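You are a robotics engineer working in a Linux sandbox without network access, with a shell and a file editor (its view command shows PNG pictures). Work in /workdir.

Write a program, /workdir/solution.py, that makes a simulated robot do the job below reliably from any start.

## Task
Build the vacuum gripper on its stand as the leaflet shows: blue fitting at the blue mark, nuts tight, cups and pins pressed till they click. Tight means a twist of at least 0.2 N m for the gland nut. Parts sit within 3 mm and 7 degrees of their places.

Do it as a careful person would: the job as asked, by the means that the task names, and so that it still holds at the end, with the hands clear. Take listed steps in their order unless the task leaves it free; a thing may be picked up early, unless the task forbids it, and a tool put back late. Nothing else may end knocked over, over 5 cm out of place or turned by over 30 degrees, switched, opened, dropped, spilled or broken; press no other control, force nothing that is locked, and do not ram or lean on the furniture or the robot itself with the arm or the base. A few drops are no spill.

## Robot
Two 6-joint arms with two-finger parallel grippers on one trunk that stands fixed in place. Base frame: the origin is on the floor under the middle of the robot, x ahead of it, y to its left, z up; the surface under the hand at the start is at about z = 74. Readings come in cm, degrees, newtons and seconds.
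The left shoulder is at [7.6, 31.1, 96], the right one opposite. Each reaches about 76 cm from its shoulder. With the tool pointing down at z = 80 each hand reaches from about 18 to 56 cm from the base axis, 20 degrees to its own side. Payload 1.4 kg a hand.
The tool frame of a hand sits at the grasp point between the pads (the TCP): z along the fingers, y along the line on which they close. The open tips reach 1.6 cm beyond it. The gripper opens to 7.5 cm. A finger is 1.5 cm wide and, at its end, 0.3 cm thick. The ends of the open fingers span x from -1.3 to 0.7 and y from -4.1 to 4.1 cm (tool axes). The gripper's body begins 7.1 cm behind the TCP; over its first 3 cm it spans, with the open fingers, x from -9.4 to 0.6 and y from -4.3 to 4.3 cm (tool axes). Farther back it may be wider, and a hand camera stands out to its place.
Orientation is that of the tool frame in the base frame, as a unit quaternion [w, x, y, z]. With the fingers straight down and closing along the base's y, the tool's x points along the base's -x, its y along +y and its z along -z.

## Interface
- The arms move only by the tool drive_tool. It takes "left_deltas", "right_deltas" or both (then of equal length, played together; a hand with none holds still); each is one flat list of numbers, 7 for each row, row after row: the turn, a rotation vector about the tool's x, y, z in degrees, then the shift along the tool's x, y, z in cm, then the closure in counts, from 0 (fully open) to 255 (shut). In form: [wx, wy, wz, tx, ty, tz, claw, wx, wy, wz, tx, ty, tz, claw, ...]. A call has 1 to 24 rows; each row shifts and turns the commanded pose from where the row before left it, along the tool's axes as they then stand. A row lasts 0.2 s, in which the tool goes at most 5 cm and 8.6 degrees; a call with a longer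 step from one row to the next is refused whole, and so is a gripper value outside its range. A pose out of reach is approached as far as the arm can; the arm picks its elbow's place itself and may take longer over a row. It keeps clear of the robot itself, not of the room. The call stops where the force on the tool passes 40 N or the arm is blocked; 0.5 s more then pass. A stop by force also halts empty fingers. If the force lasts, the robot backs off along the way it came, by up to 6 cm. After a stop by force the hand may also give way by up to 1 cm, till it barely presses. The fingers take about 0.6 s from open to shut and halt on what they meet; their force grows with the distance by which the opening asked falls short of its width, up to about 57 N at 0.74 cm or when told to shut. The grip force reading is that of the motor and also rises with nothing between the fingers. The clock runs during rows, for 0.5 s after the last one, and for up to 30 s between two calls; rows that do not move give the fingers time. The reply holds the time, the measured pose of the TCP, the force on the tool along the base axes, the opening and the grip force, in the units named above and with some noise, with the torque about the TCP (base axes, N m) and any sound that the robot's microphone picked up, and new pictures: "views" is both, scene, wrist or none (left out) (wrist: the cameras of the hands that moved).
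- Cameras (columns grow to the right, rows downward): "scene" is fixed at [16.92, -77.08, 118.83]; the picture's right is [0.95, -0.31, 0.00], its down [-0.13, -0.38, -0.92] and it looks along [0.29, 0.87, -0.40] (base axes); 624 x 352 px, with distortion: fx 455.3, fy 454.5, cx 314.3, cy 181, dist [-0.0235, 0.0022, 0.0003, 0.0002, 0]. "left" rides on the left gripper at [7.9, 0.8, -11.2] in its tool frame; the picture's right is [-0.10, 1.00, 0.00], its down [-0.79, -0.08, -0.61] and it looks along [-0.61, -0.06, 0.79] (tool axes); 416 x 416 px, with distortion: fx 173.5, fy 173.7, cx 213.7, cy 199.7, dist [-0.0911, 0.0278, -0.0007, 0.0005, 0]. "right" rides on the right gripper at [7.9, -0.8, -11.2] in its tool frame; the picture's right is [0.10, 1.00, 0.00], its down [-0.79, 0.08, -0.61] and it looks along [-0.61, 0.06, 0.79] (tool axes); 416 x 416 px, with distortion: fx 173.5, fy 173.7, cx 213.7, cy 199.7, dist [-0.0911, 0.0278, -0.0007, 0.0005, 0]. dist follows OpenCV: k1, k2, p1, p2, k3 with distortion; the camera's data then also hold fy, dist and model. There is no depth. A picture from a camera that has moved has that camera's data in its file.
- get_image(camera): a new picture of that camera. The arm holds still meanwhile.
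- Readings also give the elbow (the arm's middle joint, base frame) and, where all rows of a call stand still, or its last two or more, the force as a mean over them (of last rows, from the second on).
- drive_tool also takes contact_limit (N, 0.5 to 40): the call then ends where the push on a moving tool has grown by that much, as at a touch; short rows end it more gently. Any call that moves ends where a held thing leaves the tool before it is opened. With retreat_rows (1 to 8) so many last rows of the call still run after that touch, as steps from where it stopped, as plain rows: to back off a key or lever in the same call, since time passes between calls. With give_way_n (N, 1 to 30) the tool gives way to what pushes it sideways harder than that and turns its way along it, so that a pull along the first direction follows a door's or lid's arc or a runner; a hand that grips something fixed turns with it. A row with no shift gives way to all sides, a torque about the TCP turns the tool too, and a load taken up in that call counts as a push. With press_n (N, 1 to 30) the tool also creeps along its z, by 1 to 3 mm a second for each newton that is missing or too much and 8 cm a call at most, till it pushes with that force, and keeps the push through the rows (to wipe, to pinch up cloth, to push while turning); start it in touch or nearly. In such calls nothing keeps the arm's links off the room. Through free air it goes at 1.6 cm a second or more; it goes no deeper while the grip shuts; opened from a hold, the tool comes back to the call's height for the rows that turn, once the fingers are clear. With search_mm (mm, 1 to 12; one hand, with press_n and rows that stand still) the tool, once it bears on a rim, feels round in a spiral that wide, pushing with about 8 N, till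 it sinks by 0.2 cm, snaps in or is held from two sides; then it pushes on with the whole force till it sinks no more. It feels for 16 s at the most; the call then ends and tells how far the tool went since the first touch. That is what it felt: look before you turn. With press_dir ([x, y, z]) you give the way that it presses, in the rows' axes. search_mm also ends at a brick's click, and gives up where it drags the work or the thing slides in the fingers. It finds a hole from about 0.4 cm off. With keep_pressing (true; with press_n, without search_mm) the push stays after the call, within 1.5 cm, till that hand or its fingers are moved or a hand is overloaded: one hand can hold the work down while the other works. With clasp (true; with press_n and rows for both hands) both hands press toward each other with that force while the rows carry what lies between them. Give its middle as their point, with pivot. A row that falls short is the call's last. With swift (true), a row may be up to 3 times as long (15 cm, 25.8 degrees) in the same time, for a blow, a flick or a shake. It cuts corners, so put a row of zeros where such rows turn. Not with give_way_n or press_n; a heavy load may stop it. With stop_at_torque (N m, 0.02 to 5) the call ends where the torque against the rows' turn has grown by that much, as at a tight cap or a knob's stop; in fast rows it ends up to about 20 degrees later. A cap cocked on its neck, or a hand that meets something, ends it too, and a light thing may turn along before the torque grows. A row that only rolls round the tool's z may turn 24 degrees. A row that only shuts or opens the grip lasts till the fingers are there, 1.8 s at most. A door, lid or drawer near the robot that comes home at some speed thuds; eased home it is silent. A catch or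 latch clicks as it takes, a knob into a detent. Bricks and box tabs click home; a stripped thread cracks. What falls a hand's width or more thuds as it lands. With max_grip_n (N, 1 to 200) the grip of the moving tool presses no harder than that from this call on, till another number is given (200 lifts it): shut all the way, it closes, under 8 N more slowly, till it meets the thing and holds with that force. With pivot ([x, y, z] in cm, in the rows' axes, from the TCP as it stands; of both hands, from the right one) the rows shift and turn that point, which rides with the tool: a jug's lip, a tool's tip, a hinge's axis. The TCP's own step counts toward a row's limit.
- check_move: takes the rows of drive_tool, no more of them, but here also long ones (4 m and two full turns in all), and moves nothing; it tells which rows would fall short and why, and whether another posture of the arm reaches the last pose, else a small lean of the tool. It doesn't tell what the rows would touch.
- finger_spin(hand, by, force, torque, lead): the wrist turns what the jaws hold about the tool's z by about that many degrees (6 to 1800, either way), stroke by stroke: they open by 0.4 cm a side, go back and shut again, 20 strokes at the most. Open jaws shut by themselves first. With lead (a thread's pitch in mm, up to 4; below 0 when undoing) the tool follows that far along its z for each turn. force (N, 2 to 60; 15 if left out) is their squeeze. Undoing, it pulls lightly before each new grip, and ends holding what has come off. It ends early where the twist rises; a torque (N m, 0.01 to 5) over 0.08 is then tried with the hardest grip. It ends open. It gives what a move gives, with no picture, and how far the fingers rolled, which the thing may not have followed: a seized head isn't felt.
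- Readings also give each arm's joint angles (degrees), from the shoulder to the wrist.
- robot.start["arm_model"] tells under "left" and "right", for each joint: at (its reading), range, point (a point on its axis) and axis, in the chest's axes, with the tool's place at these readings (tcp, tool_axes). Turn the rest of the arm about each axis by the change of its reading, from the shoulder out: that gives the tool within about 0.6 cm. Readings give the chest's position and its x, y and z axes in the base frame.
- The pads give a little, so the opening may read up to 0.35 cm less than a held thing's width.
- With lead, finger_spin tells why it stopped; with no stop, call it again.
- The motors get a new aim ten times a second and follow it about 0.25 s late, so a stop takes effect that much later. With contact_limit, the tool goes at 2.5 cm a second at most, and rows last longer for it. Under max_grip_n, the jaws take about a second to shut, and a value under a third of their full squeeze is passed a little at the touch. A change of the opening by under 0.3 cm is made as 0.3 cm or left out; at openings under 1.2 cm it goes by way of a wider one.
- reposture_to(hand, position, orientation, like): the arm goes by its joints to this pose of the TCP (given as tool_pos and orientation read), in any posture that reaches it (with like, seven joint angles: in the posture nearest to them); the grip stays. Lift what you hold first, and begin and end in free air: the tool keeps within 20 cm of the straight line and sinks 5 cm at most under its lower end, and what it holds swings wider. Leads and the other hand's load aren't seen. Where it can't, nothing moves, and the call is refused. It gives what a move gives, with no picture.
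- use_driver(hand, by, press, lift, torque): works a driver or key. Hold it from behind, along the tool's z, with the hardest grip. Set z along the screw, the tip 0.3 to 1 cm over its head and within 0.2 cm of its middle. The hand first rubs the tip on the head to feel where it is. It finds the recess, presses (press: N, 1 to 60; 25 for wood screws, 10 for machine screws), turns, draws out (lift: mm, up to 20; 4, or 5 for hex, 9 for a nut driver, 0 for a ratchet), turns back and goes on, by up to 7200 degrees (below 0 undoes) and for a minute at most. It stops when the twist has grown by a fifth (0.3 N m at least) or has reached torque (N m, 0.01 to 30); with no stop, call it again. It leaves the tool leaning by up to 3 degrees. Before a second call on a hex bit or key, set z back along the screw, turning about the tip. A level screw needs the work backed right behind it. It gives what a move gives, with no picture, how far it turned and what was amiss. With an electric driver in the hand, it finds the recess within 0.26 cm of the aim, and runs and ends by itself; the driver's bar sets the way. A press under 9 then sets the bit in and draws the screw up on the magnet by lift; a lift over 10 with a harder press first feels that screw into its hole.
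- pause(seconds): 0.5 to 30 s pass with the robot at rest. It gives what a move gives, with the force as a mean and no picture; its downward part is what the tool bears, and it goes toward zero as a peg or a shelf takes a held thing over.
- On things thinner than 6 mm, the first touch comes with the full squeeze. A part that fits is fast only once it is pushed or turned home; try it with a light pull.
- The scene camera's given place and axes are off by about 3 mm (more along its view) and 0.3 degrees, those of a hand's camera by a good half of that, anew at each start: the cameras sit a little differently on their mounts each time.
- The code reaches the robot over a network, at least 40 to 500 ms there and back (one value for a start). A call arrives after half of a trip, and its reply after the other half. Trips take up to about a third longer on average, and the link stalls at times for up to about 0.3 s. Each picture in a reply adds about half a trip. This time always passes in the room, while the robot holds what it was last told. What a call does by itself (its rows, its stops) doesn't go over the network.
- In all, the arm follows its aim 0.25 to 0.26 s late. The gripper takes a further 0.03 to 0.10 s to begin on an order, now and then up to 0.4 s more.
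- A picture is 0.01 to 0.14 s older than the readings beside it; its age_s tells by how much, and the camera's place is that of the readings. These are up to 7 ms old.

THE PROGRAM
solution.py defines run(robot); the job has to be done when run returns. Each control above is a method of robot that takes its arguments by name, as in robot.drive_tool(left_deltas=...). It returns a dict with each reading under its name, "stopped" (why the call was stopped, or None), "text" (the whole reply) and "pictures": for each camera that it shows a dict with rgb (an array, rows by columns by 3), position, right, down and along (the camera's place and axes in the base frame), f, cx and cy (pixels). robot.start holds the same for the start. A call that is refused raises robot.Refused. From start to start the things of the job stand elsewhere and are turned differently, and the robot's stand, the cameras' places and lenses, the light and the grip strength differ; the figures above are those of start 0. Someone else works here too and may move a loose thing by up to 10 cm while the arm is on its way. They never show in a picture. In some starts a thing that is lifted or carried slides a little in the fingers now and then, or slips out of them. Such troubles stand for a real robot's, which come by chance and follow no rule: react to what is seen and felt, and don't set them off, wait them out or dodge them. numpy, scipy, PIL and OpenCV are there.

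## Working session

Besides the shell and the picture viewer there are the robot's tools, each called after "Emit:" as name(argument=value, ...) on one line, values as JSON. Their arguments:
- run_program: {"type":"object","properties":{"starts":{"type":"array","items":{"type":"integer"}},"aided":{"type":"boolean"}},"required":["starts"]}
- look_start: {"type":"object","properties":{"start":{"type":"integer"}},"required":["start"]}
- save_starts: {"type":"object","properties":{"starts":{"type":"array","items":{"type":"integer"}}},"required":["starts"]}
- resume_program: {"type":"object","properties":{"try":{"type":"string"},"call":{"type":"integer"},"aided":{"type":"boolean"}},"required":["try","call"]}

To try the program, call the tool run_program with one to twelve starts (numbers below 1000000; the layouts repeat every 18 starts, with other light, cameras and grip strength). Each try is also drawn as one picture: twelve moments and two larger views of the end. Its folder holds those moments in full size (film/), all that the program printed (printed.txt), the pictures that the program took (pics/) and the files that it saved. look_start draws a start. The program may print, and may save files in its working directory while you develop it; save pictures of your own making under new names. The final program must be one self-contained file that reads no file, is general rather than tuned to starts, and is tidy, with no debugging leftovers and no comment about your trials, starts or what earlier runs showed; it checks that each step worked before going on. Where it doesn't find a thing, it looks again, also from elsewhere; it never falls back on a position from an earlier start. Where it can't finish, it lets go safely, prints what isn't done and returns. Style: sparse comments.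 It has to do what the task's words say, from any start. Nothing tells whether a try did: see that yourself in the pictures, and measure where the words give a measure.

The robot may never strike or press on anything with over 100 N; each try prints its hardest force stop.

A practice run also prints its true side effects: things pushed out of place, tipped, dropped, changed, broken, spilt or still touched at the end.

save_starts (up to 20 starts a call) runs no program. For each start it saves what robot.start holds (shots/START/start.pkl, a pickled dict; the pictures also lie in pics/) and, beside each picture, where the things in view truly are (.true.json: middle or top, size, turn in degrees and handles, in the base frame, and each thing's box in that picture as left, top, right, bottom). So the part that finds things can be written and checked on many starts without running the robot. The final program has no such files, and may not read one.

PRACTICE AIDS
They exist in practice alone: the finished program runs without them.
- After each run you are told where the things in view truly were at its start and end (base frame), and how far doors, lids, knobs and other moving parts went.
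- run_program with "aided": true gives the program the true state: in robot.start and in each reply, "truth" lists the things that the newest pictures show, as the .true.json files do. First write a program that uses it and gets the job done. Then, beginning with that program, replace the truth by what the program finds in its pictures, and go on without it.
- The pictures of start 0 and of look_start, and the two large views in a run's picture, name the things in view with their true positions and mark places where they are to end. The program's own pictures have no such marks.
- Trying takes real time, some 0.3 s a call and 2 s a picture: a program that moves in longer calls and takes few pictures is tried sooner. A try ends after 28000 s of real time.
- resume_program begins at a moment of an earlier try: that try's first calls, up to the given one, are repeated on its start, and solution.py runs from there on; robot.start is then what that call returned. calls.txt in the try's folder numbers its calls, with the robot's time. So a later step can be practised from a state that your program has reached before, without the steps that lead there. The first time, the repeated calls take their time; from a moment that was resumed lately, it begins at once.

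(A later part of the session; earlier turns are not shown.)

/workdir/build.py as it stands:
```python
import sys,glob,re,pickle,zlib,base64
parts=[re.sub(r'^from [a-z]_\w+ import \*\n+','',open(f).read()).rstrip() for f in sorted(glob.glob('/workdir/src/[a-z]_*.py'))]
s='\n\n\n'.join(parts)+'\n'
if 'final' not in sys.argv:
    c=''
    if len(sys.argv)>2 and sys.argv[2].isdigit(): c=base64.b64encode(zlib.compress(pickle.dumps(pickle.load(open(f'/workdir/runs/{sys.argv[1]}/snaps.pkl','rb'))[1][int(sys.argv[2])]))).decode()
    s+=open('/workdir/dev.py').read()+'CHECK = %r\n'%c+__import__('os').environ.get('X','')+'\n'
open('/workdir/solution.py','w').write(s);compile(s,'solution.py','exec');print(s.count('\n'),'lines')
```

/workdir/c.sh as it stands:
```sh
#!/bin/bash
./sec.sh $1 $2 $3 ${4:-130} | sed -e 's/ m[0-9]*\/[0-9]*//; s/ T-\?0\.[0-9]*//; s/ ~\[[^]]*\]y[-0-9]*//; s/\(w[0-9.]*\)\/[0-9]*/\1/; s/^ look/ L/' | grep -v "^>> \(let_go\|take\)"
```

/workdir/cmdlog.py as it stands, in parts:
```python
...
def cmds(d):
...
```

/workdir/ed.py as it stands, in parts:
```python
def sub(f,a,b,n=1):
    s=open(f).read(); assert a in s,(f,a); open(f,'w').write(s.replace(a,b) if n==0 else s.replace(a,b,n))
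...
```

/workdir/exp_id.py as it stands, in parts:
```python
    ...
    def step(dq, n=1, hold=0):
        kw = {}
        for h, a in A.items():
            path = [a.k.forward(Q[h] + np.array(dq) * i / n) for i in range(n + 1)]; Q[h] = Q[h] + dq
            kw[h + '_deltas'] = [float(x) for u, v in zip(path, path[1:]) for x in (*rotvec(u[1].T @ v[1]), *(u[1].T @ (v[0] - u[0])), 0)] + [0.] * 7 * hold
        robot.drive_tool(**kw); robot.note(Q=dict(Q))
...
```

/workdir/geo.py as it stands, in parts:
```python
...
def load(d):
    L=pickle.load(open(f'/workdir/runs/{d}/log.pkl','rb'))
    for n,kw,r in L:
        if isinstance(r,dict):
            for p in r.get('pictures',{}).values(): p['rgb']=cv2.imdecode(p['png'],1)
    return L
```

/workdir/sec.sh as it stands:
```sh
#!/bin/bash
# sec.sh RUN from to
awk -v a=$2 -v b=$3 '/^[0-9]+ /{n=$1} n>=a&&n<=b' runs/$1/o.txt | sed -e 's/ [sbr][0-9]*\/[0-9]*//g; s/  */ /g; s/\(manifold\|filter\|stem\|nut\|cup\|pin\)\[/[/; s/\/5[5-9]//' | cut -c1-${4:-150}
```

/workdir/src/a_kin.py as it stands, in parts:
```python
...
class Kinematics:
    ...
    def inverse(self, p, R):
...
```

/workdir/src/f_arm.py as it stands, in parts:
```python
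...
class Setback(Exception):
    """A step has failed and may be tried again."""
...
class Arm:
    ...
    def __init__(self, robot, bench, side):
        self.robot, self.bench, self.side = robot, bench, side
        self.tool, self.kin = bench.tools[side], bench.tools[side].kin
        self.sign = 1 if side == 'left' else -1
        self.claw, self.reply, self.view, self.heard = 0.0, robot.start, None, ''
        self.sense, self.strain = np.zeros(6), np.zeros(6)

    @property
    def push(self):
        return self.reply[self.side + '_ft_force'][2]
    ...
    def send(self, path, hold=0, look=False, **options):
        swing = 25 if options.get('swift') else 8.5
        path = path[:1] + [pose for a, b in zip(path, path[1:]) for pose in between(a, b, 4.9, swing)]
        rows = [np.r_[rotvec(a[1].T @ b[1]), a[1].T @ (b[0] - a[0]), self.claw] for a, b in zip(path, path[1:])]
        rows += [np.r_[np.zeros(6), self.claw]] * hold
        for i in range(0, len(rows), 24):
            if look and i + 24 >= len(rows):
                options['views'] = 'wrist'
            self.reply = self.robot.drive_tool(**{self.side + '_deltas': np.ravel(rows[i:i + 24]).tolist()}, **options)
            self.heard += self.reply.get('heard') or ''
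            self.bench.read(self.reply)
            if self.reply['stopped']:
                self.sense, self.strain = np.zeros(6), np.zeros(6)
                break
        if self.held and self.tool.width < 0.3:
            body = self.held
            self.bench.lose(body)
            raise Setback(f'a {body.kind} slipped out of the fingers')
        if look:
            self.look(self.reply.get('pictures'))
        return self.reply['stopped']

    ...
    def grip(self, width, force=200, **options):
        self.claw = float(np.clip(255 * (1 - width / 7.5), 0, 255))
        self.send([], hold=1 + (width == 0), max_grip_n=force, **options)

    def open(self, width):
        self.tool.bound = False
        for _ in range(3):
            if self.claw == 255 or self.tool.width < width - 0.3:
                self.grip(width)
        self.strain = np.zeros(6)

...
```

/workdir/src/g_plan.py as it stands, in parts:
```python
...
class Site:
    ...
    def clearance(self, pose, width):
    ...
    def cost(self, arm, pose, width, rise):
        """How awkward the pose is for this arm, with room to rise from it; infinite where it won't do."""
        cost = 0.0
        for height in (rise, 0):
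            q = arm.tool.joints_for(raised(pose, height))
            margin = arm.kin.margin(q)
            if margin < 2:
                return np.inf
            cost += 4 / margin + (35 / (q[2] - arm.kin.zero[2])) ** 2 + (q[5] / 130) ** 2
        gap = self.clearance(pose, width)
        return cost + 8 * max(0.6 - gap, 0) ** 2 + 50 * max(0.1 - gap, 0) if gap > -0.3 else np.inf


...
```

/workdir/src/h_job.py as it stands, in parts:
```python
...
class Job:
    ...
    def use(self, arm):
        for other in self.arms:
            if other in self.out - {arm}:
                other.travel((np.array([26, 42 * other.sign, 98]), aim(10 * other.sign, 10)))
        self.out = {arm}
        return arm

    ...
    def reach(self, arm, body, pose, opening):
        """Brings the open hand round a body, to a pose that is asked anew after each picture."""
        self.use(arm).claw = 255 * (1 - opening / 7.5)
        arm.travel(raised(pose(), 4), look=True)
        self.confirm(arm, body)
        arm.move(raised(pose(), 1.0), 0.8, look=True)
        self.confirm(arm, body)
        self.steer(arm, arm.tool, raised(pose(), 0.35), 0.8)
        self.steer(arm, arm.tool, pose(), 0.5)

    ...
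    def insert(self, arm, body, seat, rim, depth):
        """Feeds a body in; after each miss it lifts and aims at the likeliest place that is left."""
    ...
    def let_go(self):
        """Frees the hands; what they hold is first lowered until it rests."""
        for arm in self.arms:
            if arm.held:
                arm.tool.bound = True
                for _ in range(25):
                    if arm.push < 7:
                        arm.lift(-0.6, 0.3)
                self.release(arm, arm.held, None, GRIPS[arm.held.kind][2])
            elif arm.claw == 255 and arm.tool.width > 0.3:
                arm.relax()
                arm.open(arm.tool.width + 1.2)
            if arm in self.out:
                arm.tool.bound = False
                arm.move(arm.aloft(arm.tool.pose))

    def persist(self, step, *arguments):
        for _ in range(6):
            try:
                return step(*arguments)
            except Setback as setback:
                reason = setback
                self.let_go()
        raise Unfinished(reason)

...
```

Emit:
run_program(starts=[2,14,4,10], aided=true)

```text
start 2: the program ran to its end; ended at 451 s after 182 calls; force stops 0; side effects: none; picture: runs/015_start2/film.png
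truly, at the start (base frame, cm): gripper manifold middle [50.8, -15.8, 75.5], turned -91.0 degrees; bronze filter middle [22.8, 30.8, 76.4], turned -98.0 degrees; cup stem middle [31.7, 29.5, 77.3], turned -98.0 degrees; bronze filter middle [22.3, 26.8, 76.4], turned -98.0 degrees; cup stem middle [31.2, 25.5, 77.3], turned -98.0 degrees; bronze filter middle [21.7, 22.8, 76.4], turned -98.0 degrees; cup stem middle [30.6, 21.6, 77.3], turned -98.0 degrees; bronze filter middle [21.2, 18.9, 76.4], turned -98.0 degrees; cup stem middle [30.1, 17.6, 77.3], turned -98.0 degrees; gland nut middle [30.0, -11.5, 75.5], turned -93.0 degrees; suction cup middle [35.8, -11.8, 75.8], turned -93.0 degrees; gland nut middle [29.7, -16.3, 75.5], turned -93.0 degrees; suction cup middle [35.5, -16.6, 75.8], turned -93.0 degrees; gland nut middle [29.4, -21.1, 75.5], turned -93.0 degrees; suction cup middle [35.2, -21.4, 75.8], turned -93.0 degrees; gland nut middle [29.2, -25.8, 75.5], turned -93.0 degrees
truly, at the end (base frame, cm): gripper manifold middle [41.0, 7.5, 78.1], turned -90.0 degrees; cup stem middle [41.8, -1.8, 81.1], turned -124.0 degrees; cup stem middle [31.2, 25.5, 77.3], turned -98.0 degrees; cup stem middle [30.6, 21.6, 77.3], turned -98.0 degrees; cup stem middle [30.1, 17.6, 77.3], turned -98.0 degrees; gland nut middle [41.8, -1.8, 79.7], turned -129.0 degrees; suction cup middle [41.8, -1.8, 84.0], turned -94.0 degrees; gland nut middle [29.7, -16.3, 75.5], turned -93.0 degrees; suction cup middle [35.5, -16.6, 75.8], turned -93.0 degrees; gland nut middle [29.4, -21.0, 75.5], turned -93.0 degrees; suction cup middle [35.2, -21.4, 75.8], turned -93.0 degrees; gland nut middle [29.2, -25.8, 75.5], turned -93.0 degrees; suction cup middle [35.0, -26.2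, 75.8], turned -93.0 degrees; centring pin middle [41.8, 1.3, 79.9], turned -51.0 degrees; centring pin middle [26.2, 22.2, 77.1], turned -98.0 degrees; stem rack middle [26.5, 24.2, 74.9], turned -98.0 degrees

start 14: the program ran to its end; ended at 495 s after 286 calls; force stops 0; side effects: none; picture: runs/015_start14/film.png
truly, at the start (base frame, cm): gripper manifold middle [41.5, 14.5, 75.5], turned 129.0 degrees; bronze filter middle [48.6, 39.4, 76.4], turned -54.0 degrees; cup stem middle [55.8, 44.7, 77.3], turned -54.0 degrees; bronze filter middle [50.9, 36.1, 76.4], turned -54.0 degrees; cup stem middle [58.2, 41.5, 77.3], turned -54.0 degrees; bronze filter middle [53.3, 32.9, 76.4], turned -54.0 degrees; cup stem middle [60.5, 38.3, 77.3], turned -54.0 degrees; bronze filter middle [55.7, 29.7, 76.4], turned -54.0 degrees; cup stem middle [62.9, 35.0, 77.3], turned -54.0 degrees; gland nut middle [41.5, -11.2, 75.5], turned -101.0 degrees; suction cup middle [47.2, -12.3, 75.8], turned -101.0 degrees; gland nut middle [40.5, -15.9, 75.5], turned -101.0 degrees; suction cup middle [46.2, -17.0, 75.8], turned -101.0 degrees; gland nut middle [39.6, -20.6, 75.5], turned -101.0 degrees; suction cup middle [45.3, -21.7, 75.8], turned -101.0 degrees; gland nut middle [38.6, -25.3, 75.5], turned -101.0 degrees
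truly, at the end (base frame, cm): gripper manifold middle [56.0, 7.5, 78.1], turned -90.0 degrees; cup stem middle [56.8, -1.7, 81.1], turned -87.0 degrees; bronze filter middle [50.9, 36.1, 76.4], turned -54.0 degrees; cup stem middle [58.2, 41.5, 77.3], turned -54.0 degrees; bronze filter middle [53.3, 32.9, 76.4], turned -54.0 degrees; cup stem middle [60.6, 38.2, 77.3], turned -54.0 degrees; bronze filter middle [55.7, 29.7, 76.4], turned -54.0 degrees; cup stem middle [62.9, 35.0, 77.3], turned -54.0 degrees; gland nut middle [56.8, -1.8, 79.7], turned -115.0 degrees; suction cup middle [56.8, -1.8, 84.0], turned -101.0 degrees; gland nut middle [40.2, -15.8, 75.5], turned -99.0 degrees; suction cup middle [45.9, -16.6, 75.8], turned -99.0 degrees; gland nut middle [39.4, -20.5, 75.5], turned -99.0 degrees; suction cup middle [45.1, -21.3, 75.8], turned -99.0 degrees; gland nut middle [38.6, -25.1, 75.5], turned -99.0 degrees; suction cup middle [44.4, -26.0, 75.8], turned -99.0 degrees

start 4: the program ran to its end; ended at 452 s after 215 calls; force stops 0; side effects: none; picture: runs/015_start4/film.png
truly, at the start (base frame, cm): gripper manifold middle [23.7, 8.6, 75.5], turned 85.0 degrees; bronze filter middle [22.4, 36.5, 76.4], turned -91.0 degrees; cup stem middle [31.4, 36.4, 77.3], turned -91.0 degrees; bronze filter middle [22.3, 32.5, 76.4], turned -91.0 degrees; cup stem middle [31.3, 32.4, 77.3], turned -91.0 degrees; bronze filter middle [22.3, 28.5, 76.4], turned -91.0 degrees; cup stem middle [31.3, 28.4, 77.3], turned -91.0 degrees; bronze filter middle [22.3, 24.5, 76.4], turned -91.0 degrees; cup stem middle [31.3, 24.4, 77.3], turned -91.0 degrees; gland nut middle [40.1, -13.6, 75.5], turned -97.0 degrees; suction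 cup middle [45.8, -14.3, 75.8], turned -97.0 degrees; gland nut middle [39.5, -18.3, 75.5], turned -97.0 degrees; suction cup middle [45.2, -19.0, 75.8], turned -97.0 degrees; gland nut middle [38.9, -23.1, 75.5], turned -97.0 degrees; suction cup middle [44.6, -23.8, 75.8], turned -97.0 degrees; gland nut middle [38.3, -27.8, 75.5], turned -97.0 degrees
truly, at the end (base frame, cm): gripper manifold middle [40.9, 7.5, 78.1], turned -90.0 degrees; cup stem middle [41.8, -1.7, 81.1], turned -130.0 degrees; cup stem middle [31.4, 32.4, 77.3], turned -91.0 degrees; bronze filter middle [22.3, 28.5, 76.4], turned -91.0 degrees; cup stem middle [31.3, 28.4, 77.3], turned -91.0 degrees; bronze filter middle [22.3, 24.5, 76.4], turned -91.0 degrees; cup stem middle [31.3, 24.4, 77.3], turned -91.0 degrees; gland nut middle [41.7, -1.8, 79.7], turned -104.0 degrees; suction cup middle [41.7, -1.7, 84.0], turned -87.0 degrees; gland nut middle [39.0, -18.3, 75.5], turned -95.0 degrees; suction cup middle [45.1, -19.0, 75.8], turned -95.0 degrees; gland nut middle [38.8, -23.2, 75.5], turned -97.0 degrees; suction cup middle [44.5, -23.8, 75.8], turned -96.0 degrees; gland nut middle [38.2, -27.9, 75.5], turned -96.0 degrees; suction cup middle [44.0, -28.5, 75.8], turned -96.0 degrees; centring pin middle [41.8, 1.3, 79.9], turned -172.0 degrees

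start 10: the program ran to its end; ended at 410 s after 205 calls; force stops 0; side effects: none; picture: runs/015_start10/film.png
truly, at the start (base frame, cm): gripper manifold middle [59.4, 11.3, 75.5], turned -87.0 degrees; bronze filter middle [30.5, 25.1, 76.4], turned -54.0 degrees; cup stem middle [37.8, 30.4, 77.3], turned -54.0 degrees; bronze filter middle [32.9, 21.9, 76.4], turned -54.0 degrees; cup stem middle [40.2, 27.2, 77.3], turned -54.0 degrees; bronze filter middle [35.2, 18.7, 76.4], turned -54.0 degrees; cup stem middle [42.5, 24.0, 77.3], turned -54.0 degrees; bronze filter middle [37.6, 15.4, 76.4], turned -54.0 degrees; cup stem middle [44.9, 20.7, 77.3], turned -54.0 degrees; gland nut middle [34.1, -13.2, 75.5], turned -68.0 degrees; suction cup middle [39.5, -11.0, 75.8], turned -68.0 degrees; gland nut middle [35.9, -17.6, 75.5], turned -68.0 degrees; suction cup middle [41.3, -15.5, 75.8], turned -68.0 degrees; gland nut middle [37.7, -22.1, 75.5], turned -68.0 degrees; suction cup middle [43.1, -20.0, 75.8], turned -68.0 degrees; gland nut middle [39.4, -26.6, 75.5], turned -68.0 degrees
truly, at the end (base frame, cm): gripper manifold middle [50.9, 2.5, 78.1], turned -90.0 degrees; cup stem middle [51.8, -6.7, 81.1], turned -99.0 degrees; cup stem middle [40.2, 27.2, 77.3], turned -54.0 degrees; cup stem middle [42.5, 23.9, 77.3], turned -54.0 degrees; cup stem middle [44.9, 20.7, 77.3], turned -54.0 degrees; gland nut middle [51.8, -6.8, 79.7], turned -74.0 degrees; suction cup middle [51.8, -6.7, 84.0], turned -69.0 degrees; gland nut middle [35.8, -17.8, 75.5], turned -68.0 degrees; suction cup middle [41.2, -15.6, 75.8], turned -68.0 degrees; gland nut middle [37.6, -22.3, 75.5], turned -68.0 degrees; suction cup middle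 [43.0, -20.1, 75.8], turned -68.0 degrees; gland nut middle [39.4, -26.7, 75.5], turned -68.0 degrees; suction cup middle [44.8, -24.5, 75.8], turned -68.0 degrees; centring pin middle [51.8, -3.7, 79.9], turned -56.0 degrees; white plug middle [30.3, 55.4, 74.6], turned 177.0 degrees; red plug middle [34.0, 54.2, 74.6], turned 177.0 degrees
```

```bash
cd /workdir; for s in 2 14 4 10; do echo == $s; cat runs/015_start$s/printed.txt | head -5; grep '^!!\|^END' runs/015_start$s/o.txt | cut -c1-400; done; python feeds.py 015_start2 015_start14 015_start4 015_start10; cat feeds.py
```

```text
== 2
END 682s manifold[-.03 -.00 2.60][-.6 .0 -.1] filter[9.23 .00 .70][-.0 -.0] stem[9.24 -.01 1.88][-.2 -.4] nut[9.24 .01 2.43][.8 -1.5] nut[9.24 .01 2.43][.8 -1.5] cup[9.25 .02 6.37][.2 -.7] pin[6.17 .00 .83][.1 .0]
== 14
END 808s manifold[.01 .03 2.59][-.4 .1 .4] filter[9.23 .00 .70][.0 -.0] stem[9.25 .03 1.92][-.0 -.4] nut[9.24 -.01 2.44][.7 1.0] nut[9.24 -.01 2.44][.7 1.0] cup[9.24 .00 6.44][-1.4 .2] pin[6.16 .02 .85][.1 .4]
== 4
!! take Setback something is in the way of the arm @11
END 688s manifold[-.03 -.02 2.58][-.5 .0 -.0] filter[9.23 -.00 .70][.0 -.0] stem[9.23 -.02 1.93][.2 -.0] nut[9.27 .01 2.45][-.4 -1.5] nut[9.27 .01 2.45][-.4 -1.5] cup[9.24 -.03 6.41][1.0 -1.3] pin[6.17 .00 .83][.3 .2]
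== 10
END 618s manifold[.04 .00 2.58][-.1 .0 -.2] filter[9.23 -.00 .70][.0 -.0] stem[9.25 -.00 1.89][-.0 .2] nut[9.25 .01 2.43][.1 1.2] nut[9.25 .01 2.43][.1 1.2] cup[9.22 .04 6.39][-.7 -.6] pin[6.17 .02 .86][.1 .7]
start2  | man r8 | fil l7*2 | ste l6 | nut r11 | cup r6*2 | pin l6*1
start14  | man l10*2 l9 l6 | fil l7*1 l7*1 l7 | ste l7*1 | nut l14 | cup l8*2 l7*3 | pin l7*1 l6*1
start4  | man l9*2 l11 l6 | fil l6*1 | ste l6 | nut r12 | cup r7*1 r8*3 | pin l6
start10  | man l6 | fil r7*1 r7*2 | ste l6 | nut r12 | cup r6*2 | pin l5
import sys,re
for d in sys.argv[1:]:
    out=[];cur=None
    for l in open(f'runs/{d}/o.txt'):
        if l.startswith('>> feed'): cur=[l.split()[3][:3],l.split()[2][0],0,0];out.append(cur)
        elif l.startswith(('>> ','!!')): cur=None
        elif cur and l[0].isdigit() and cur[0] in l:
            cur[2]+=1;cur[3]+=float(re.search(r'F\[\S+ \S+ (\S+)\]',l)[1])>6
    s='';k=None
    for o in out:
        if o[0]!=k: s+=' | '+o[0];k=o[0]
        s+=' %s%d'%(o[1],o[2])+('*%d'%o[3] if o[3] else '')
    print(d[4:],s)
```

```bash
cd /workdir; ./c.sh 015_start4 6 16; grep -n '>> tighten\|>> fit cup' runs/015_start*/o.txt
```

```text
6 r 8r [33.09 -28.00 100.03] F[-1 1 -1] w7.50 
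 L [-.06 .20 .52] !rack
>> scout right . @6 35s
7 r 10r [32.70 -8.29 100.10] F[-5 -3 -3] w7.50 
 L [-.34 .13 -.23]
>> scout right . @7 42s
8 r 7r [43.05 -11.81 100.23] F[-6 -4 -4] w7.50 
 L [.15 -.29 .06]
>> mount @8 46s
9 r 15r [26.21 -41.80 97.80] F[4 -1 2] w7.50 
10 l 21r [23.22 8.41 83.04] F[-1 1 3] w4.99 
 L [.24 -.00 -.08]
11 l 2r [23.24 8.08 85.27] F[1 -0 -3] w4.99 
!! take Setback something is in the way of the arm @11
12 l 1r [23.17 8.25 85.36] F[2 -1 -3] w4.99 
>> mount @12 58s
13 l 6r [23.30 8.49 80.48] F[-0 0 3] w4.99 
 L [.03 .05 -.02]
14 l 4r [23.36 8.75 77.28] F[-0 1 3] w4.99 
 L [-.02 .02 .05]
15 l 3r [23.65 8.45 76.75] F[-1 1 2] w4.99 
16 l 3r [23.48 8.72 76.22] F[-3 4 3] w4.99 
runs/015_start10/o.txt:147:>> tighten 9.23 @94 268s
runs/015_start10/o.txt:231:>> fit cup 9.23 @164 498s
runs/015_start14/o.txt:183:>> tighten 9.23 @121 327s
runs/015_start14/o.txt:309:>> fit cup 9.23 @227 654s
runs/015_start2/o.txt:134:>> tighten 9.23 @84 286s
runs/015_start2/o.txt:204:>> fit cup 9.23 @142 541s
runs/015_start4/o.txt:167:>> tighten 9.23 @106 317s
runs/015_start4/o.txt:237:>> fit cup 9.23 @164 526s
```

View /workdir/runs/015_start4/film.png

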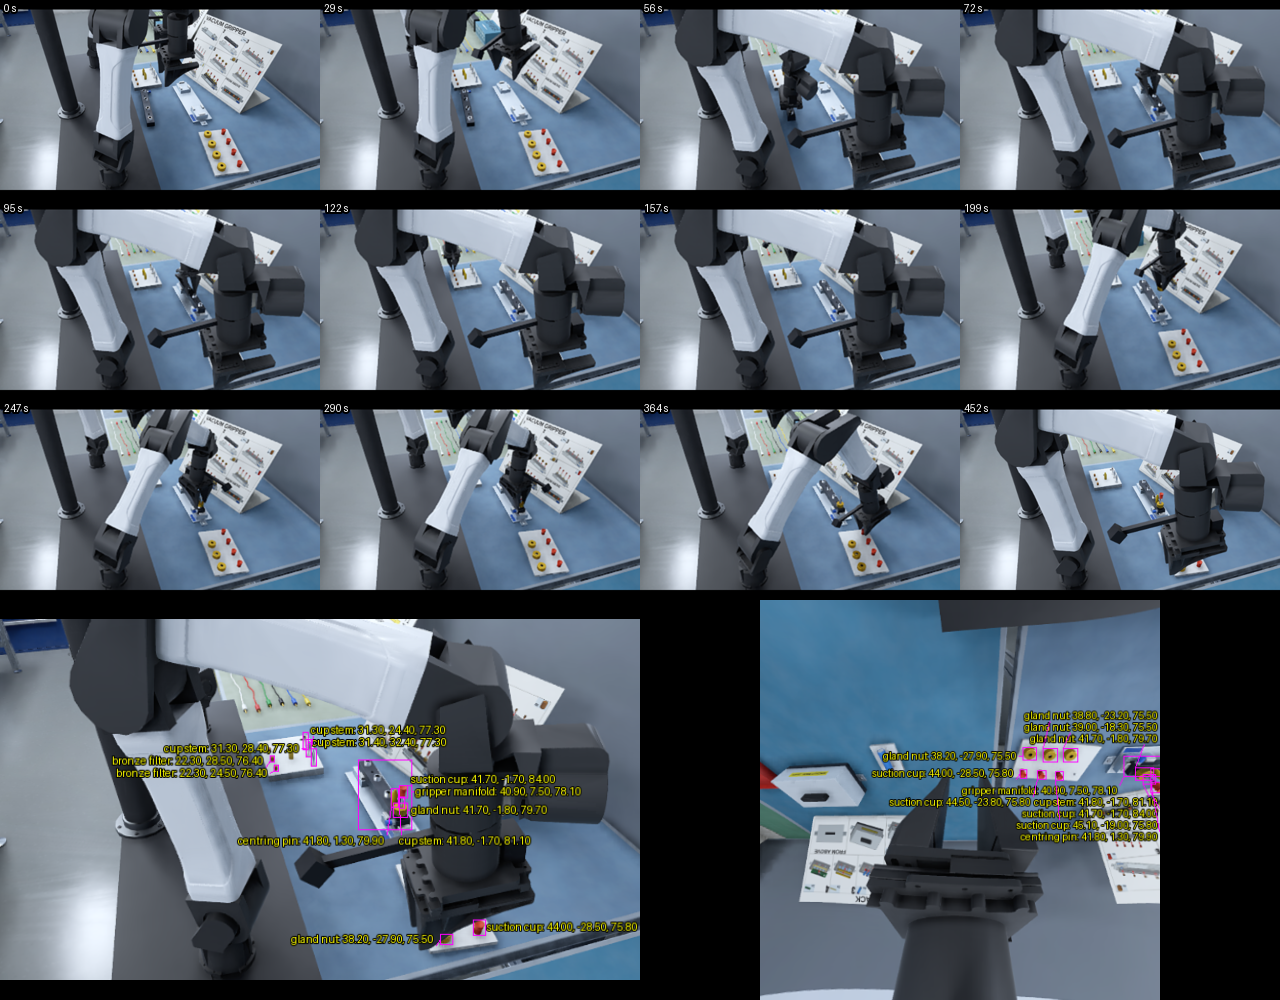

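```bash
cd /workdir; cat cmdlog.py; python - <<'E'
import pickle
L=pickle.load(open('runs/015_start4/log.pkl','rb'))
print(L[10][2]['text'][:700])
E
./c.sh 015_start4 0 5
```

```text
import sys;sys.path.insert(0,'src')
from a_kin import *
import pickle
np.set_printoptions(precision=2,suppress=True,linewidth=200,sign=' ',floatmode='fixed')
def cmds(d):
    L=pickle.load(open(f'runs/{d}/log.pkl','rb'));K={s:Kinematics(L[0][2],s) for s in('left','right')};C={s:read_pose(L[0][2],s) for s in K};ok={s:True for s in K}
    for i,(n,kw,r) in enumerate(L):
        for s in K:
            if s+'_deltas' in kw:
                rows=np.reshape(kw[s+'_deltas'],(-1,7));path=[C[s]]
                for row in rows: path.append(compose(path[-1],(row[3:6],rot(row[:3]))))
                C[s]=path[-1];m=read_pose(r,s)
                if r['stopped']: C[s]=m;ok[s]=False
                yield i,s,K[s],path,m,r,ok[s]
if __name__=='__main__':
    prev=None
    for i,s,k,path,m,r,ok in cmds(sys.argv[1]):
        if int(sys.argv[2])<=i<=int(sys.argv[3]):
            q=k.inverse(*m);qc=k.inverse(*path[-1]);J=k.jacobian(q);tau=J.T@np.r_[np.array(r[s+'_ft_force'])/100,r[s+'_wrist_torque']]
            print(i,s[0],'dcmd',path[-1][0]-path[0][0],'err',m[0]-path[-1][0],'dq',(q-prev)[:5] if prev is not None else '','qerr',(q-qc)[:5],'tau',tau[:4]);prev=q
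clock: 43.3
left_tool_pos: [22.56, 7.89, 83.08]
left_orientation: [-0.111, 0.726, 0.676, 0.068]
left_ft_force: [-0.6, 1.1, 3.0]
left_wrist_torque: [0.03, 0.08, 0.06]
left_gripper_width: 4.99
left_grasp_force: 0.1
left_joint angles: [60.8, 30.8, 0.0, 105.2, 58.3, 94.5, -32.7]
left_elbow: [13.6, 16.52, 118.68]
left hand out of reach, approached as far as the arm can: row 19 (row 19: the arm would meet the robot's body; short by 1.1 cm and 0.0 degrees)
right_tool_pos: [25.34, -41.26, 97.63]
right_orientation: [0.051, 0.063, 0.997, -0.01]
right_ft_force: [3.0, -1.8, 0.9]
right_wrist_torque: [0.05, 0.11, -0.05]
right_gripper_width: 7.5
right_grasp_force: 0.1
right_joint angles: [-27.3, -7.0, 0.0,
>> survey @0 0s
>> scout left . @0 0s
1 r 16r [26.17 -41.92 97.80] F[3 -2 2] w7.50 
2 l 7r [32.97 27.92 99.94] F[4 0 3] w7.50 
 L [.00 .00 .00] !board !rack !manifold !stand
>> scout left . @2 16s
3 l 10r [32.96 7.91 100.17] F[-5 3 -3] w7.50 
 L [.91 .61 -.13] !rack
>> scout left . @3 24s
4 l 7r [43.02 12.16 100.15] F[-6 4 -3] w7.50 
 L [.11 .14 .13] !rack
>> scout right . @4 27s
5 l 16r [26.42 42.08 97.82] F[3 1 2] w7.50 
```

```bash
cd /workdir; python - <<'E'
import pickle,glob,sys
sys.path.insert(0,'src')
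from a_kin import *
from cmdlog import cmds
np.set_printoptions(precision=2,suppress=True,linewidth=200)
L=pickle.load(open('runs/015_start4/log.pkl','rb'))
for i in (10,11,12,13,14): print(i,L[i][2]['left_tool_pos'],L[i][2]['left_orientation'],L[i][2]['left_joint angles'],L[i][2]['left_elbow'])
for i,s,k,path,m,r,ok in cmds('015_start4'):
    if i==10:
        for p in path[14:]: print(p[0],k.inverse(*p))
for d in sorted(glob.glob('runs/01[25]*')):
    for i,(n,kw,r) in enumerate(pickle.load(open(d+'/log.pkl','rb'))):
        for l in r.get('text','').split('\n'):
            if 'reach' in l or 'short' in l: print(d,i,l[:200])
E
```

```text
10 [22.56, 7.89, 83.08] [-0.111, 0.726, 0.676, 0.068] [60.8, 30.8, 0.0, 105.2, 58.3, 94.5, -32.7] [13.6, 16.52, 118.68]
11 [22.5, 7.61, 85.44] [-0.109, 0.728, 0.673, 0.068] [61.2, 28.3, 0.0, 102.9, 62.9, 94.5, -32.7] [12.98, 17.31, 119.21]
12 [22.43, 7.79, 85.53] [-0.112, 0.728, 0.672, 0.069] [61.2, 28.3, 0.0, 102.9, 63.4, 94.5, -32.7] [12.98, 17.31, 119.21]
13 [22.56, 8.02, 80.6] [-0.111, 0.727, 0.674, 0.071] [60.8, 33.7, 0.0, 107.3, 53.4, 94.8, -32.8] [14.1, 15.5, 118.0]
14 [22.56, 8.21, 77.42] [-0.111, 0.725, 0.676, 0.074] [60.8, 38.0, 0.0, 109.1, 47.3, 95.2, -32.5] [14.92, 14.1, 116.8]
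[ 28.25  13.44  87.34] [ 43.67  22.51 105.02  61.92  93.97 -30.72]
[ 26.72  11.40  86.45] [ 49.28  24.80 104.50  61.67  94.39 -31.71]
[ 24.98   9.52  85.54] [ 54.90  27.08 103.99  61.42  94.82 -32.70]
[ 23.06   7.84  84.62] [ 60.51  29.35 103.48  61.18  95.25 -33.70]
[ 22.95   7.91  83.15] [ 60.55  30.93 104.89  58.34  95.18 -33.29]
[ 22.88   7.90  81.70] [ 60.59  32.65 105.97  55.55  95.12 -32.87]
[ 22.82   7.89  80.26] [ 60.63  34.49 106.86  52.82  95.06 -32.46]
[ 22.82   7.89  80.26] [ 60.63  34.49 106.86  52.82  95.06 -32.46]
runs/012_start2 63 left hand out of reach, approached as far as the arm can: row 7 (row 7: the arm would meet the robot's body; short by 1.4 cm and 0.0 degrees)
runs/012_start2 64 left hand out of reach, approached as far as the arm can: row 1 (row 1: the arm would meet the robot's body; short by 0.7 cm and 0.0 degrees)
runs/012_start2 65 left hand out of reach, approached as far as the arm can: row 1 (row 1: the arm would meet the robot's body; short by 0.5 cm and 0.0 degrees)
runs/012_start2 66 left hand out of reach, approached as far as the arm can: row 1 (row 1: the arm would meet the robot's body; short by 0.4 cm and 0.0 degrees)
runs/012_start2 69 left hand out of reach, approached as far as the arm can: row 2 (row 2: the arm would meet the robot's body; short by 0.9 cm and 2.0 degrees)
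runs/012_start2 70 left hand out of reach, approached as far as the arm can: row 1 (row 1: the arm would meet the robot's body; short by 0.8 cm and 0.0 degrees)
runs/012_start2 71 left hand out of reach, approached as far as the arm can: row 1 (row 1: the arm would meet the robot's body; short by 0.4 cm and 0.0 degrees)
runs/012_start2 72 left hand out of reach, approached as far as the arm can: row 1 (row 1: the arm would meet the robot's body; short by 0.4 cm and 0.0 degrees)
runs/012_start2 75 left hand out of reach, approached as far as the arm can: row 2 (row 2: the arm would meet the robot's body; short by 0.7 cm and 1.0 degrees)
runs/012_start2 76 left hand out of reach, approached as far as the arm can: row 1 (row 1: the arm would meet the robot's body; short by 0.8 cm and 0.0 degrees)
runs/012_start2 77 left hand out of reach, approached as far as the arm can: row 1 (row 1: the arm would meet the robot's body; short by 0.4 cm and 0.0 degrees)
runs/012_start2 78 left hand out of reach, approached as far as the arm can: row 1 (row 1: the arm would meet the robot's body; short by 0.5 cm and 0.0 degrees)
runs/012_start2 81 left hand out of reach, approached as far as the arm can: row 2 (row 2: the arm would meet the robot's body; short by 0.8 cm and 2.0 degrees)
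runs/012_start2 82 left hand out of reach, approached as far as the arm can: row 1 (row 1: the arm would meet the robot's body; short by 0.9 cm and 0.0 degrees)
runs/012_start2 83 left hand out of reach, approached as far as the arm can: row 1 (row 1: the arm would meet the robot's body; short by 0.4 cm and 0.0 degrees)
runs/012_start2 84 left hand out of reach, approached as far as the arm can: row 1 (row 1: the arm would meet the robot's body; short by 0.4 cm and 0.0 degrees)
runs/012_start2 87 left hand out of reach, approached as far as the arm can: row 1 (row 1: the arm would meet the robot's body; short by 0.3 cm and 1.0 degrees)
runs/012_start2 88 left hand out of reach, approached as far as the arm can: row 1 (row 1: the arm would meet the robot's body; short by 0.8 cm and 0.0 degrees)
runs/012_start2 89 left hand out of reach, approached as far as the arm can: row 1 (row 1: the arm would meet the robot's body; short by 0.5 cm and 0.0 degrees)
runs/012_start2 90 left hand out of reach, approached as far as the arm can: row 1 (row 1: the arm would meet the robot's body; short by 0.4 cm and 0.0 degrees)
runs/012_start2 93 left hand out of reach, approached as far as the arm can: row 2 (row 2: the arm would meet the robot's body; short by 0.8 cm and 2.0 degrees)
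runs/012_start2 94 left hand out of reach, approached as far as the arm can: row 1 (row 1: the arm would meet the robot's body; short by 0.8 cm and 0.0 degrees)
runs/012_start2 95 left hand out of reach, approached as far as the arm can: row 1 (row 1: the arm would meet the robot's body; short by 0.4 cm and 0.0 degrees)
runs/012_start2 96 left hand out of reach, approached as far as the arm can: row 1 (row 1: the arm would meet the robot's body; short by 0.4 cm and 0.0 degrees)
runs/012_start2 99 left hand out of reach, approached as far as the arm can: row 2 (row 2: the arm would meet the robot's body; short by 0.7 cm and 2.0 degrees)
runs/012_start2 100 left hand out of reach, approached as far as the arm can: row 1 (row 1: the arm would meet the robot's body; short by 0.8 cm and 0.0 degrees)
runs/012_start2 101 left hand out of reach, approached as far as the arm can: row 1 (row 1: the arm would meet the robot's body; short by 0.4 cm and 0.0 degrees)
runs/012_start2 102 left hand out of reach, approached as far as the arm can: row 1 (row 1: the arm would meet the robot's body; short by 0.5 cm and 0.0 degrees)
runs/012_start2 105 left hand out of reach, approached as far as the arm can: row 1 (row 1: the arm would meet the robot's body; short by 0.3 cm and 1.0 degrees)
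runs/012_start2 106 left hand out of reach, approached as far as the arm can: row 1 (row 1: the arm would meet the robot's body; short by 0.8 cm and 0.0 degrees)
runs/012_start2 107 left hand out of reach, approached as far as the arm can: row 1 (row 1: the arm would meet the robot's body; short by 0.5 cm and 0.0 degrees)
runs/012_start2 108 left hand out of reach, approached as far as the arm can: row 1 (row 1: the arm would meet the robot's body; short by 0.4 cm and 0.0 degrees)
runs/012_start2 111 left hand out of reach, approached as far as the arm can: row 2 (row 2: the arm would meet the robot's body; short by 0.9 cm and 2.0 degrees)
runs/012_start2 112 left hand out of reach, approached as far as the arm can: row 1 (row 1: the arm would meet the robot's body; short by 0.8 cm and 0.0 degrees)
runs/012_start2 113 left hand out of reach, approached as far as the arm can: row 1 (row 1: the arm would meet the robot's body; short by 0.5 cm and 0.0 degrees)
runs/012_start2 114 left hand out of reach, approached as far as the arm can: row 1 (row 1: the arm would meet the robot's body; short by 0.4 cm and 0.0 degrees)
runs/012_start2 117 left hand out of reach, approached as far as the arm can: row 2 (row 2: the arm would meet the robot's body; short by 1.0 cm and 2.0 degrees)
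runs/012_start2 118 left hand out of reach, approached as far as the arm can: row 1 (row 1: the arm would meet the robot's body; short by 0.8 cm and 0.0 degrees)
runs/012_start2 119 left hand out of reach, approached as far as the arm can: row 1 (row 1: the arm would meet the robot's body; short by 0.4 cm and 0.0 degrees)
runs/012_start2 120 left hand out of reach, approached as far as the arm can: row 1 (row 1: the arm would meet the robot's body; short by 0.4 cm and 0.0 degrees)
runs/012_start2 123 left hand out of reach, approached as far as the arm can: row 2 (row 2: the arm would meet the robot's body; short by 1.1 cm and 2.0 degrees)
runs/012_start2 124 left hand out of reach, approached as far as the arm can: row 1 (row 1: the arm would meet the robot's body; short by 0.7 cm and 0.0 degrees)
runs/012_start2 125 left hand out of reach, approached as far as the arm can: row 1 (row 1: the arm would meet the robot's body; short by 0.5 cm and 0.0 degrees)
runs/012_start2 126 left hand out of reach, approached as far as the arm can: row 1 (row 1: the arm would meet the robot's body; short by 0.4 cm and 0.0 degrees)
runs/012_start2 129 left hand out of reach, approached as far as the arm can: row 2 (row 2: the arm would meet the robot's body; short by 1.0 cm and 2.0 degrees)
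runs/012_start2 130 left hand out of reach, approached as far as the arm can: row 1 (row 1: the arm would meet the robot's body; short by 0.8 cm and 0.0 degrees)
runs/012_start2 131 left hand out of reach, approached as far as the arm can: row 1 (row 1: the arm would meet the robot's body; short by 0.4 cm and 0.0 degrees)
runs/012_start2 132 left hand out of reach, approached as far as the arm can: row 1 (row 1: the arm would meet the robot's body; short by 0.5 cm and 0.0 degrees)
runs/012_start2 135 left hand out of reach, approached as far as the arm can: row 2 (row 2: the arm would meet the robot's body; short by 1.1 cm and 2.0 degrees)
runs/012_start2 136 left hand out of reach, approached as far as the arm can: row 1 (row 1: the arm would meet the robot's body; short by 0.8 cm and 0.0 degrees)
runs/012_start2 137 left hand out of reach, approached as far as the arm can: row 1 (row 1: the arm would meet the robot's body; short by 0.4 cm and 0.0 degrees)
runs/012_start2 138 left hand out of reach, approached as far as the arm can: row 1 (row 1: the arm would meet the robot's body; short by 0.4 cm and 0.0 degrees)
runs/012_start2 141 left hand out of reach, approached as far as the arm can: row 2 (row 2: the arm would meet the robot's body; short by 1.1 cm and 2.0 degrees)
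runs/012_start2 142 left hand out of reach, approached as far as the arm can: row 1 (row 1: the arm would meet the robot's body; short by 0.8 cm and 0.0 degrees)
runs/012_start2 143 left hand out of reach, approached as far as the arm can: row 1 (row 1: the arm would meet the robot's body; short by 0.5 cm and 0.0 degrees)
runs/012_start2 144 left hand out of reach, approached as far as the arm can: row 1 (row 1: the arm would meet the robot's body; short by 0.5 cm and 0.0 degrees)
runs/012_start2 147 left hand out of reach, approached as far as the arm can: row 2 (row 2: the arm would meet the robot's body; short by 1.1 cm and 2.0 degrees)
runs/012_start2 148 left hand out of reach, approached as far as the arm can: row 1 (row 1: the arm would meet the robot's body; short by 0.7 cm and 0.0 degrees)
runs/012_start2 149 left hand out of reach, approached as far as the arm can: row 1 (row 1: the arm would meet the robot's body; short by 0.5 cm and 0.0 degrees)
runs/012_start2 150 left hand out of reach, approached as far as the arm can: row 1 (row 1: the arm would meet the robot's body; short by 0.5 cm and 0.0 degrees)
runs/012_start2 153 left hand out of reach, approached as far as the arm can: row 2 (row 2: the arm would meet the robot's body; short by 1.1 cm and 2.0 degrees)
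runs/012_start2 154 left hand out of reach, approached as far as the arm can: row 1 (row 1: the arm would meet the robot's body; short by 0.8 cm and 0.0 degrees)
runs/012_start2 155 left hand out of reach, approached as far as the arm can: row 1 (row 1: the arm would meet the robot's body; short by 0.4 cm and 0.0 degrees)
runs/012_start2 156 left hand out of reach, approached as far as the arm can: row 1 (row 1: the arm would meet the robot's body; short by 0.4 cm and 0.0 degrees)
runs/012_start2 159 left hand out of reach, approached as far as the arm can: row 2 (row 2: the arm would meet the robot's body; short by 1.0 cm and 2.0 degrees)
runs/012_start2 160 left hand out of reach, approached as far as the arm can: row 1 (row 1: the arm would meet the robot's body; short by 0.8 cm and 0.0 degrees)
runs/012_start2 161 left hand out of reach, approached as far as the arm can: row 1 (row 1: the arm would meet the robot's body; short by 0.4 cm and 0.0 degrees)
runs/012_start2 162 left hand out of reach, approached as far as the arm can: row 1 (row 1: the arm would meet the robot's body; short by 0.5 cm and 0.0 degrees)
runs/012_start2 165 left hand out of reach, approached as far as the arm can: row 2 (row 2: the arm would meet the robot's body; short by 1.0 cm and 1.0 degrees)
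runs/012_start2 166 left hand out of reach, approached as far as the arm can: row 1 (row 1: the arm would meet the robot's body; short by 0.8 cm and 0.0 degrees)
runs/012_start2 167 left hand out of reach, approached as far as the arm can: row 1 (row 1: the arm would meet the robot's body; short by 0.4 cm and 0.0 degrees)
runs/012_start2 168 left hand out of reach, approached as far as the arm can: row 1 (row 1: the arm would meet the robot's body; short by 0.4 cm and 0.0 degrees)
runs/012_start2 171 left hand out of reach, approached as far as the arm can: row 1 (row 1: the arm would meet the robot's body; short by 0.3 cm and 0.0 degrees)
runs/012_start2 172 left hand out of reach, approached as far as the arm can: row 1 (row 1: the arm would meet the robot's body; short by 0.5 cm and 6.0 degrees)
runs/012_start2 173 left hand out of reach, approached as far as the arm can: row 2 (row 2: the arm would meet the robot's body; short by 0.3 cm and 0.0 degrees)
runs/012_start2 174 left hand out of reach, approached as far as the arm can: row 1 (row 1: the arm would meet the robot's body; short by 0.4 cm and 7.0 degrees)
runs/012_start2 177 left hand out of reach, approached as far as the arm can: row 2 (row 2: the arm would meet the robot's body; short by 0.4 cm and 5.0 degrees)
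runs/012_start2 178 left hand out of reach, approached as far as the arm can: row 1 (row 1: the arm would meet the robot's body; short by 0.6 cm and 6.0 degrees)
runs/012_start2 179 left hand out of reach, approached as far as the arm can: row 1 (row 1: the arm would meet the robot's body; short by 0.4 cm and 6.0 degrees)
runs/012_start2 180 left hand out of reach, approached as far as the arm can: row 1 (row 1: the arm would meet the robot's body; short by 0.4 cm and 7.0 degrees)
runs/012_start2 183 left hand out of reach, approached as far as the arm can: row 2 (row 2: the arm would meet the robot's body; short by 0.4 cm and 7.0 degrees)
runs/012_start2 184 left hand out of reach, approached as far as the arm can: row 1 (row 1: the arm would meet the robot's body; short by 0.5 cm and 6.0 degrees)
runs/012_start2 185 left hand out of reach, approached as far as the arm can: row 1 (row 1: the arm would meet the robot's body; short by 0.4 cm and 7.0 degrees)
runs/012_start2 186 left hand out of reach, approached as far as the arm can: row 1 (row 1: the arm would meet the robot's body; short by 0.5 cm and 7.0 degrees)
runs/012_start2 189 left hand out of reach, approached as far as the arm can: row 2 (row 2: the arm would meet the robot's body; short by 0.6 cm and 7.0 degrees)
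runs/012_start2 190 left hand out of reach, approached as far as the arm can: row 1 (row 1: the arm would meet the robot's body; short by 0.5 cm and 6.0 degrees)
runs/012_start2 191 left hand out of reach, approached as far as the arm can: row 1 (row 1: the arm would meet the robot's body; short by 0.4 cm and 7.0 degrees)
runs/012_start2 192 left hand out of reach, approached as far as the arm can: row 1 (row 1: the arm would meet the robot's body; short by 0.4 cm and 7.0 degrees)
runs/012_start2 195 left hand out of reach, approached as far as the arm can: row 2 (row 2: the arm would meet the robot's body; short by 0.7 cm and 7.0 degrees)
runs/012_start2 196 left hand out of reach, approached as far as the arm can: row 1 (row 1: the arm would meet the robot's body; short by 0.5 cm and 6.0 degrees)
runs/012_start2 197 left hand out of reach, approached as far as the arm can: row 3 (row 3: the arm would meet the robot's body; short by 0.5 cm and 0.0 degrees)
runs/012_start2 198 left hand out of reach, approached as far as the arm can: row 5 (row 5: the arm would meet the robot's body; short by 0.5 cm and 0.0 degrees)
runs/015_start4 10 left hand out of reach, approached as far as the arm can: row 19 (row 19: the arm would meet the robot's body; short by 1.1 cm and 0.0 degrees)
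```

```bash
cd /workdir; ./sec.sh 015_start4 106 165 | grep -v look | cut -c1-120 | awk 'NR<22||NR>44'
```

```text
106 r 6r [42.33 -1.38 86.08] F[0 1 -4] T-0.02 w3.56/0 ~[.4 -.7 -.0]y-87 t0
>> tighten 9.23 @106 317s
107 r 18r [42.52 -1.50 85.83] F[0 -0 2] T-0.07 w3.96/0 ~[.4 -.7 -.0]y-87 t0
108 r 5r [42.44 -1.71 82.47] F[0 1 2] T-0.03 w3.96/0 ~[.4 -.7 -.1]y-87 t0
109 r 3r [42.59 -1.36 81.73] F[-1 -2 2] T-0.07 w3.96/0 ~[.4 -.7 -.1]y-87 t0
110 r 3r [42.55 -1.40 81.38] F[-5 -3 1] T-0.05 w3.96/0 ~[.4 -.7 -.1]y-87 t0
111 r 2r max_gri=40 [42.49 -1.37 81.35] F[-2 -2 2] T0.00 w2.58/34 ~[.4 -.7 -.1]y-87 t0
112 r 20r stop_at=0.18 [42.45 -1.28 81.29] F[8 5 1] T0.07 w2.58/35 ~[.4 -.7 -.1]y124 t0
113 r 2r [42.48 -1.26 81.25] F[5 5 1] T-0.02 w2.58/34 ~[.4 -.7 -.1]y122 t0
114 r 1r [42.49 -1.20 81.28] F[-1 -1 -0] T-0.04 w3.77/0 ~[.4 -.7 -.1]y122 t0
115 r 11r swift=True [42.59 -1.65 81.50] F[7 6 -1] T-0.04 w3.77/0 ~[.4 -.7 -.1]y122 t0
116 r 3r [42.71 -1.44 81.49] F[-7 -6 1] T-0.04 w3.77/0 ~[.4 -.7 -.1]y122 t0
117 r 2r max_gri=40 [42.55 -1.48 81.35] F[3 3 2] T-0.04 w2.58/35 ~[.4 -.7 -.1]y123 t0
118 r 20r stop_at=0.18 [42.31 -1.14 81.28] F[8 5 1] T0.07 w2.58/35 ~[.4 -.8 -.2]y-27 t0
119 r 2r [42.32 -1.08 81.34] F[-8 -7 0] T-0.02 w2.58/34 ~[.4 -.8 -.1]y-28 t0
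120 r 1r [42.20 -1.18 81.24] F[2 1 -1] T-0.06 w3.77/0 ~[.4 -.7 -.2]y-28 t0
121 r 11r swift=True [42.63 -1.76 81.58] F[8 6 -1] T-0.06 w3.77/0 ~[.4 -.7 -.2]y-28 t0
122 r 3r [43.01 -1.33 81.57] F[-4 -5 1] T-0.05 w3.77/0 ~[.4 -.8 -.1]y-28 t0
123 r 2r max_gri=40 [42.79 -1.52 81.34] F[-5 -4 1] T-0.05 w2.58/35 ~[.4 -.7 -.1]y-28 t0
124 r 20r stop_at=0.18 [42.19 -1.05 81.22] F[3 2 0] T0.09 w2.58/35 ~[.4 -.9 -.1]y-176 t0
125 r 2r [42.24 -1.02 81.23] F[-4 -5 -0] T-0.11 w2.58/35 ~[.4 -.8 -.1]y-178 t0
149 r 2r [42.30 -1.15 81.04] F[0 1 -0] T-0.07 w2.55/35 ~[.3 -.7 .0]y-60 t0
150 r 1r [42.27 -1.15 81.04] F[3 2 -0] T-0.08 w3.75/0 ~[.3 -.7 -.1]y-60 t0
151 r 11r swift=True [42.66 -1.75 81.15] F[7 6 -2] T-0.03 w3.75/0 ~[.3 -.7 -.1]y-60 t0
152 r 3r [42.90 -1.49 81.10] F[-6 -7 0] T-0.04 w3.75/0 ~[.3 -.8 -.0]y-60 t0
153 r 2r max_gri=40 [42.70 -1.50 81.08] F[-4 -4 1] T-0.04 w2.55/35 ~[.3 -.8 -.0]y-61 t0
154 r 20r stop_at=0.18 [42.51 -1.44 81.06] F[-2 -1 0] T-0.18 w2.55/36 stopped in row 7 (right hand): the torque grew by 
155 r 2r [42.49 -1.45 81.06] F[-2 -0 -0] T-0.17 w2.55/36 ~[.3 -.9 -.0]y-98 t0
156 r 1r [42.43 -1.53 80.97] F[0 1 -1] T-0.08 w3.75/0 ~[.3 -.9 -.0]y-98 t0
157 r 3r swift=True [42.70 -1.86 80.90] F[8 6 -2] T-0.05 w3.75/0 ~[.3 -.9 -.0]y-98 t0
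158 r 3r [42.87 -1.57 80.91] F[0 -0 1] T-0.06 w3.75/0 ~[.2 -.8 -.0]y-98 t0
159 r 2r [42.74 -1.61 81.00] F[-7 -7 0] T-0.01 w2.51/51 ~[.2 -.6 -.0]y-98 t1
160 r 21r stop_at=0.35 [42.68 -1.68 81.00] F[-2 -1 0] T0.04 w2.51/52 stopped in row 5 (right hand): the torque grew by t
161 r 9r stop_at=0.3 [42.68 -1.68 80.99] F[-2 -3 1] T0.01 w2.51/51 stopped in row 4 (right hand): the torque grew by the
162 r 2r [42.67 -1.68 80.99] F[-2 -1 0] T0.03 w2.51/52 ~[.2 -.7 -.0]y-104 t1
163 r 1r [42.66 -1.67 81.00] F[-1 -0 -0] T-0.04 w3.82/0 ~[.2 -.7 -.0]y-104 t0
164 r 6r [42.57 -1.79 86.21] F[-1 1 -2] T-0.09 w3.82/0 ~[.2 -.7 -.0]y-104 t0
>> fit cup 9.23 @164 526s
>> take right cup . @164 527s
165 r 22r [46.64 -14.04 81.02] F[1 0 3] T0.07 w3.22/0 ~[.2 -.7 -.0]y-104 t0
```

```bash
cd /workdir; cat ed.py; python - <<'E'
from ed import *
sub('f_arm','''            if self.reply['stopped']:
                self.sense, self.strain = np.zeros(6), np.zeros(6)
                break
''','''            if self.reply['stopped'] or 'out of reach' in self.reply['text']:
                self.sense, self.strain = np.zeros(6), np.zeros(6)
                if not self.reply['stopped']:
                    raise Setback('a place is out of reach')
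                break
''')
sub('f_arm','''        self.sense, self.strain = np.zeros(6), np.zeros(6)

    @property
    def push''','''        self.sense, self.strain, self.setbacks = np.zeros(6), np.zeros(6), []

    @property
    def push''')
sub('g_plan','''        gap = self.clearance(pose, width)
''','''        cost += sum(np.exp(-np.square((q - failed) / 35).sum()) for failed in arm.setbacks[1:]) * 2
        gap = self.clearance(pose, width)
''')
sub('h_job','''        for _ in range(6):
            try:
                return step(*arguments)
            except Setback as setback:
                reason = setback
''','''        for arm in self.arms:
            arm.setbacks = []
        for _ in range(6):
            try:
                return step(*arguments)
            except Setback as setback:
                reason = setback
                for arm in self.out:
                    arm.setbacks.append(arm.tool.q)
''')
sub('h_job','''        self.use(arm).claw = 255 * (1 - opening / 7.5)
''','''        if self.use(arm).tool.width > opening + 2:
            arm.grip(opening)
        arm.claw = 255 * (1 - opening / 7.5)
''')
E
X='STEPS=[s for s in STEPS if s[0]!="twist"]' python build.py
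```

```text
def sub(f,a,b,n=1):
    s=open(f).read(); assert a in s,(f,a); open(f,'w').write(s.replace(a,b) if n==0 else s.replace(a,b,n))
import re
def method(f,name,new,ind='    '):
    s=open(f).read()
    m=re.search(r'(?ms)^%sdef %s\(.*?(?=^%sdef |^%s@|^\S|\Z)'%(ind,name,ind,ind),s) if ind else re.search(r'(?ms)^def %s\(.*?\n(?=^\S|\Z)'%name,s);assert m,name
    tail=m.group(0)[len(m.group(0).rstrip('\n')):]
    open(f,'w').write(s[:m.start()]+new.strip('\n')+tail+s[m.end():] if new else s[:m.start()]+s[m.end():])
1558 lines
Traceback (most recent call last):
  File "<stdin>", line 2, in <module>
  File "/workdir/ed.py", line 2, in sub
    s=open(f).read(); assert a in s,(f,a); open(f,'w').write(s.replace(a,b) if n==0 else s.replace(a,b,n))
      ~~~~^^^
FileNotFoundError: [Errno 2] No such file or directory: 'f_arm'
```

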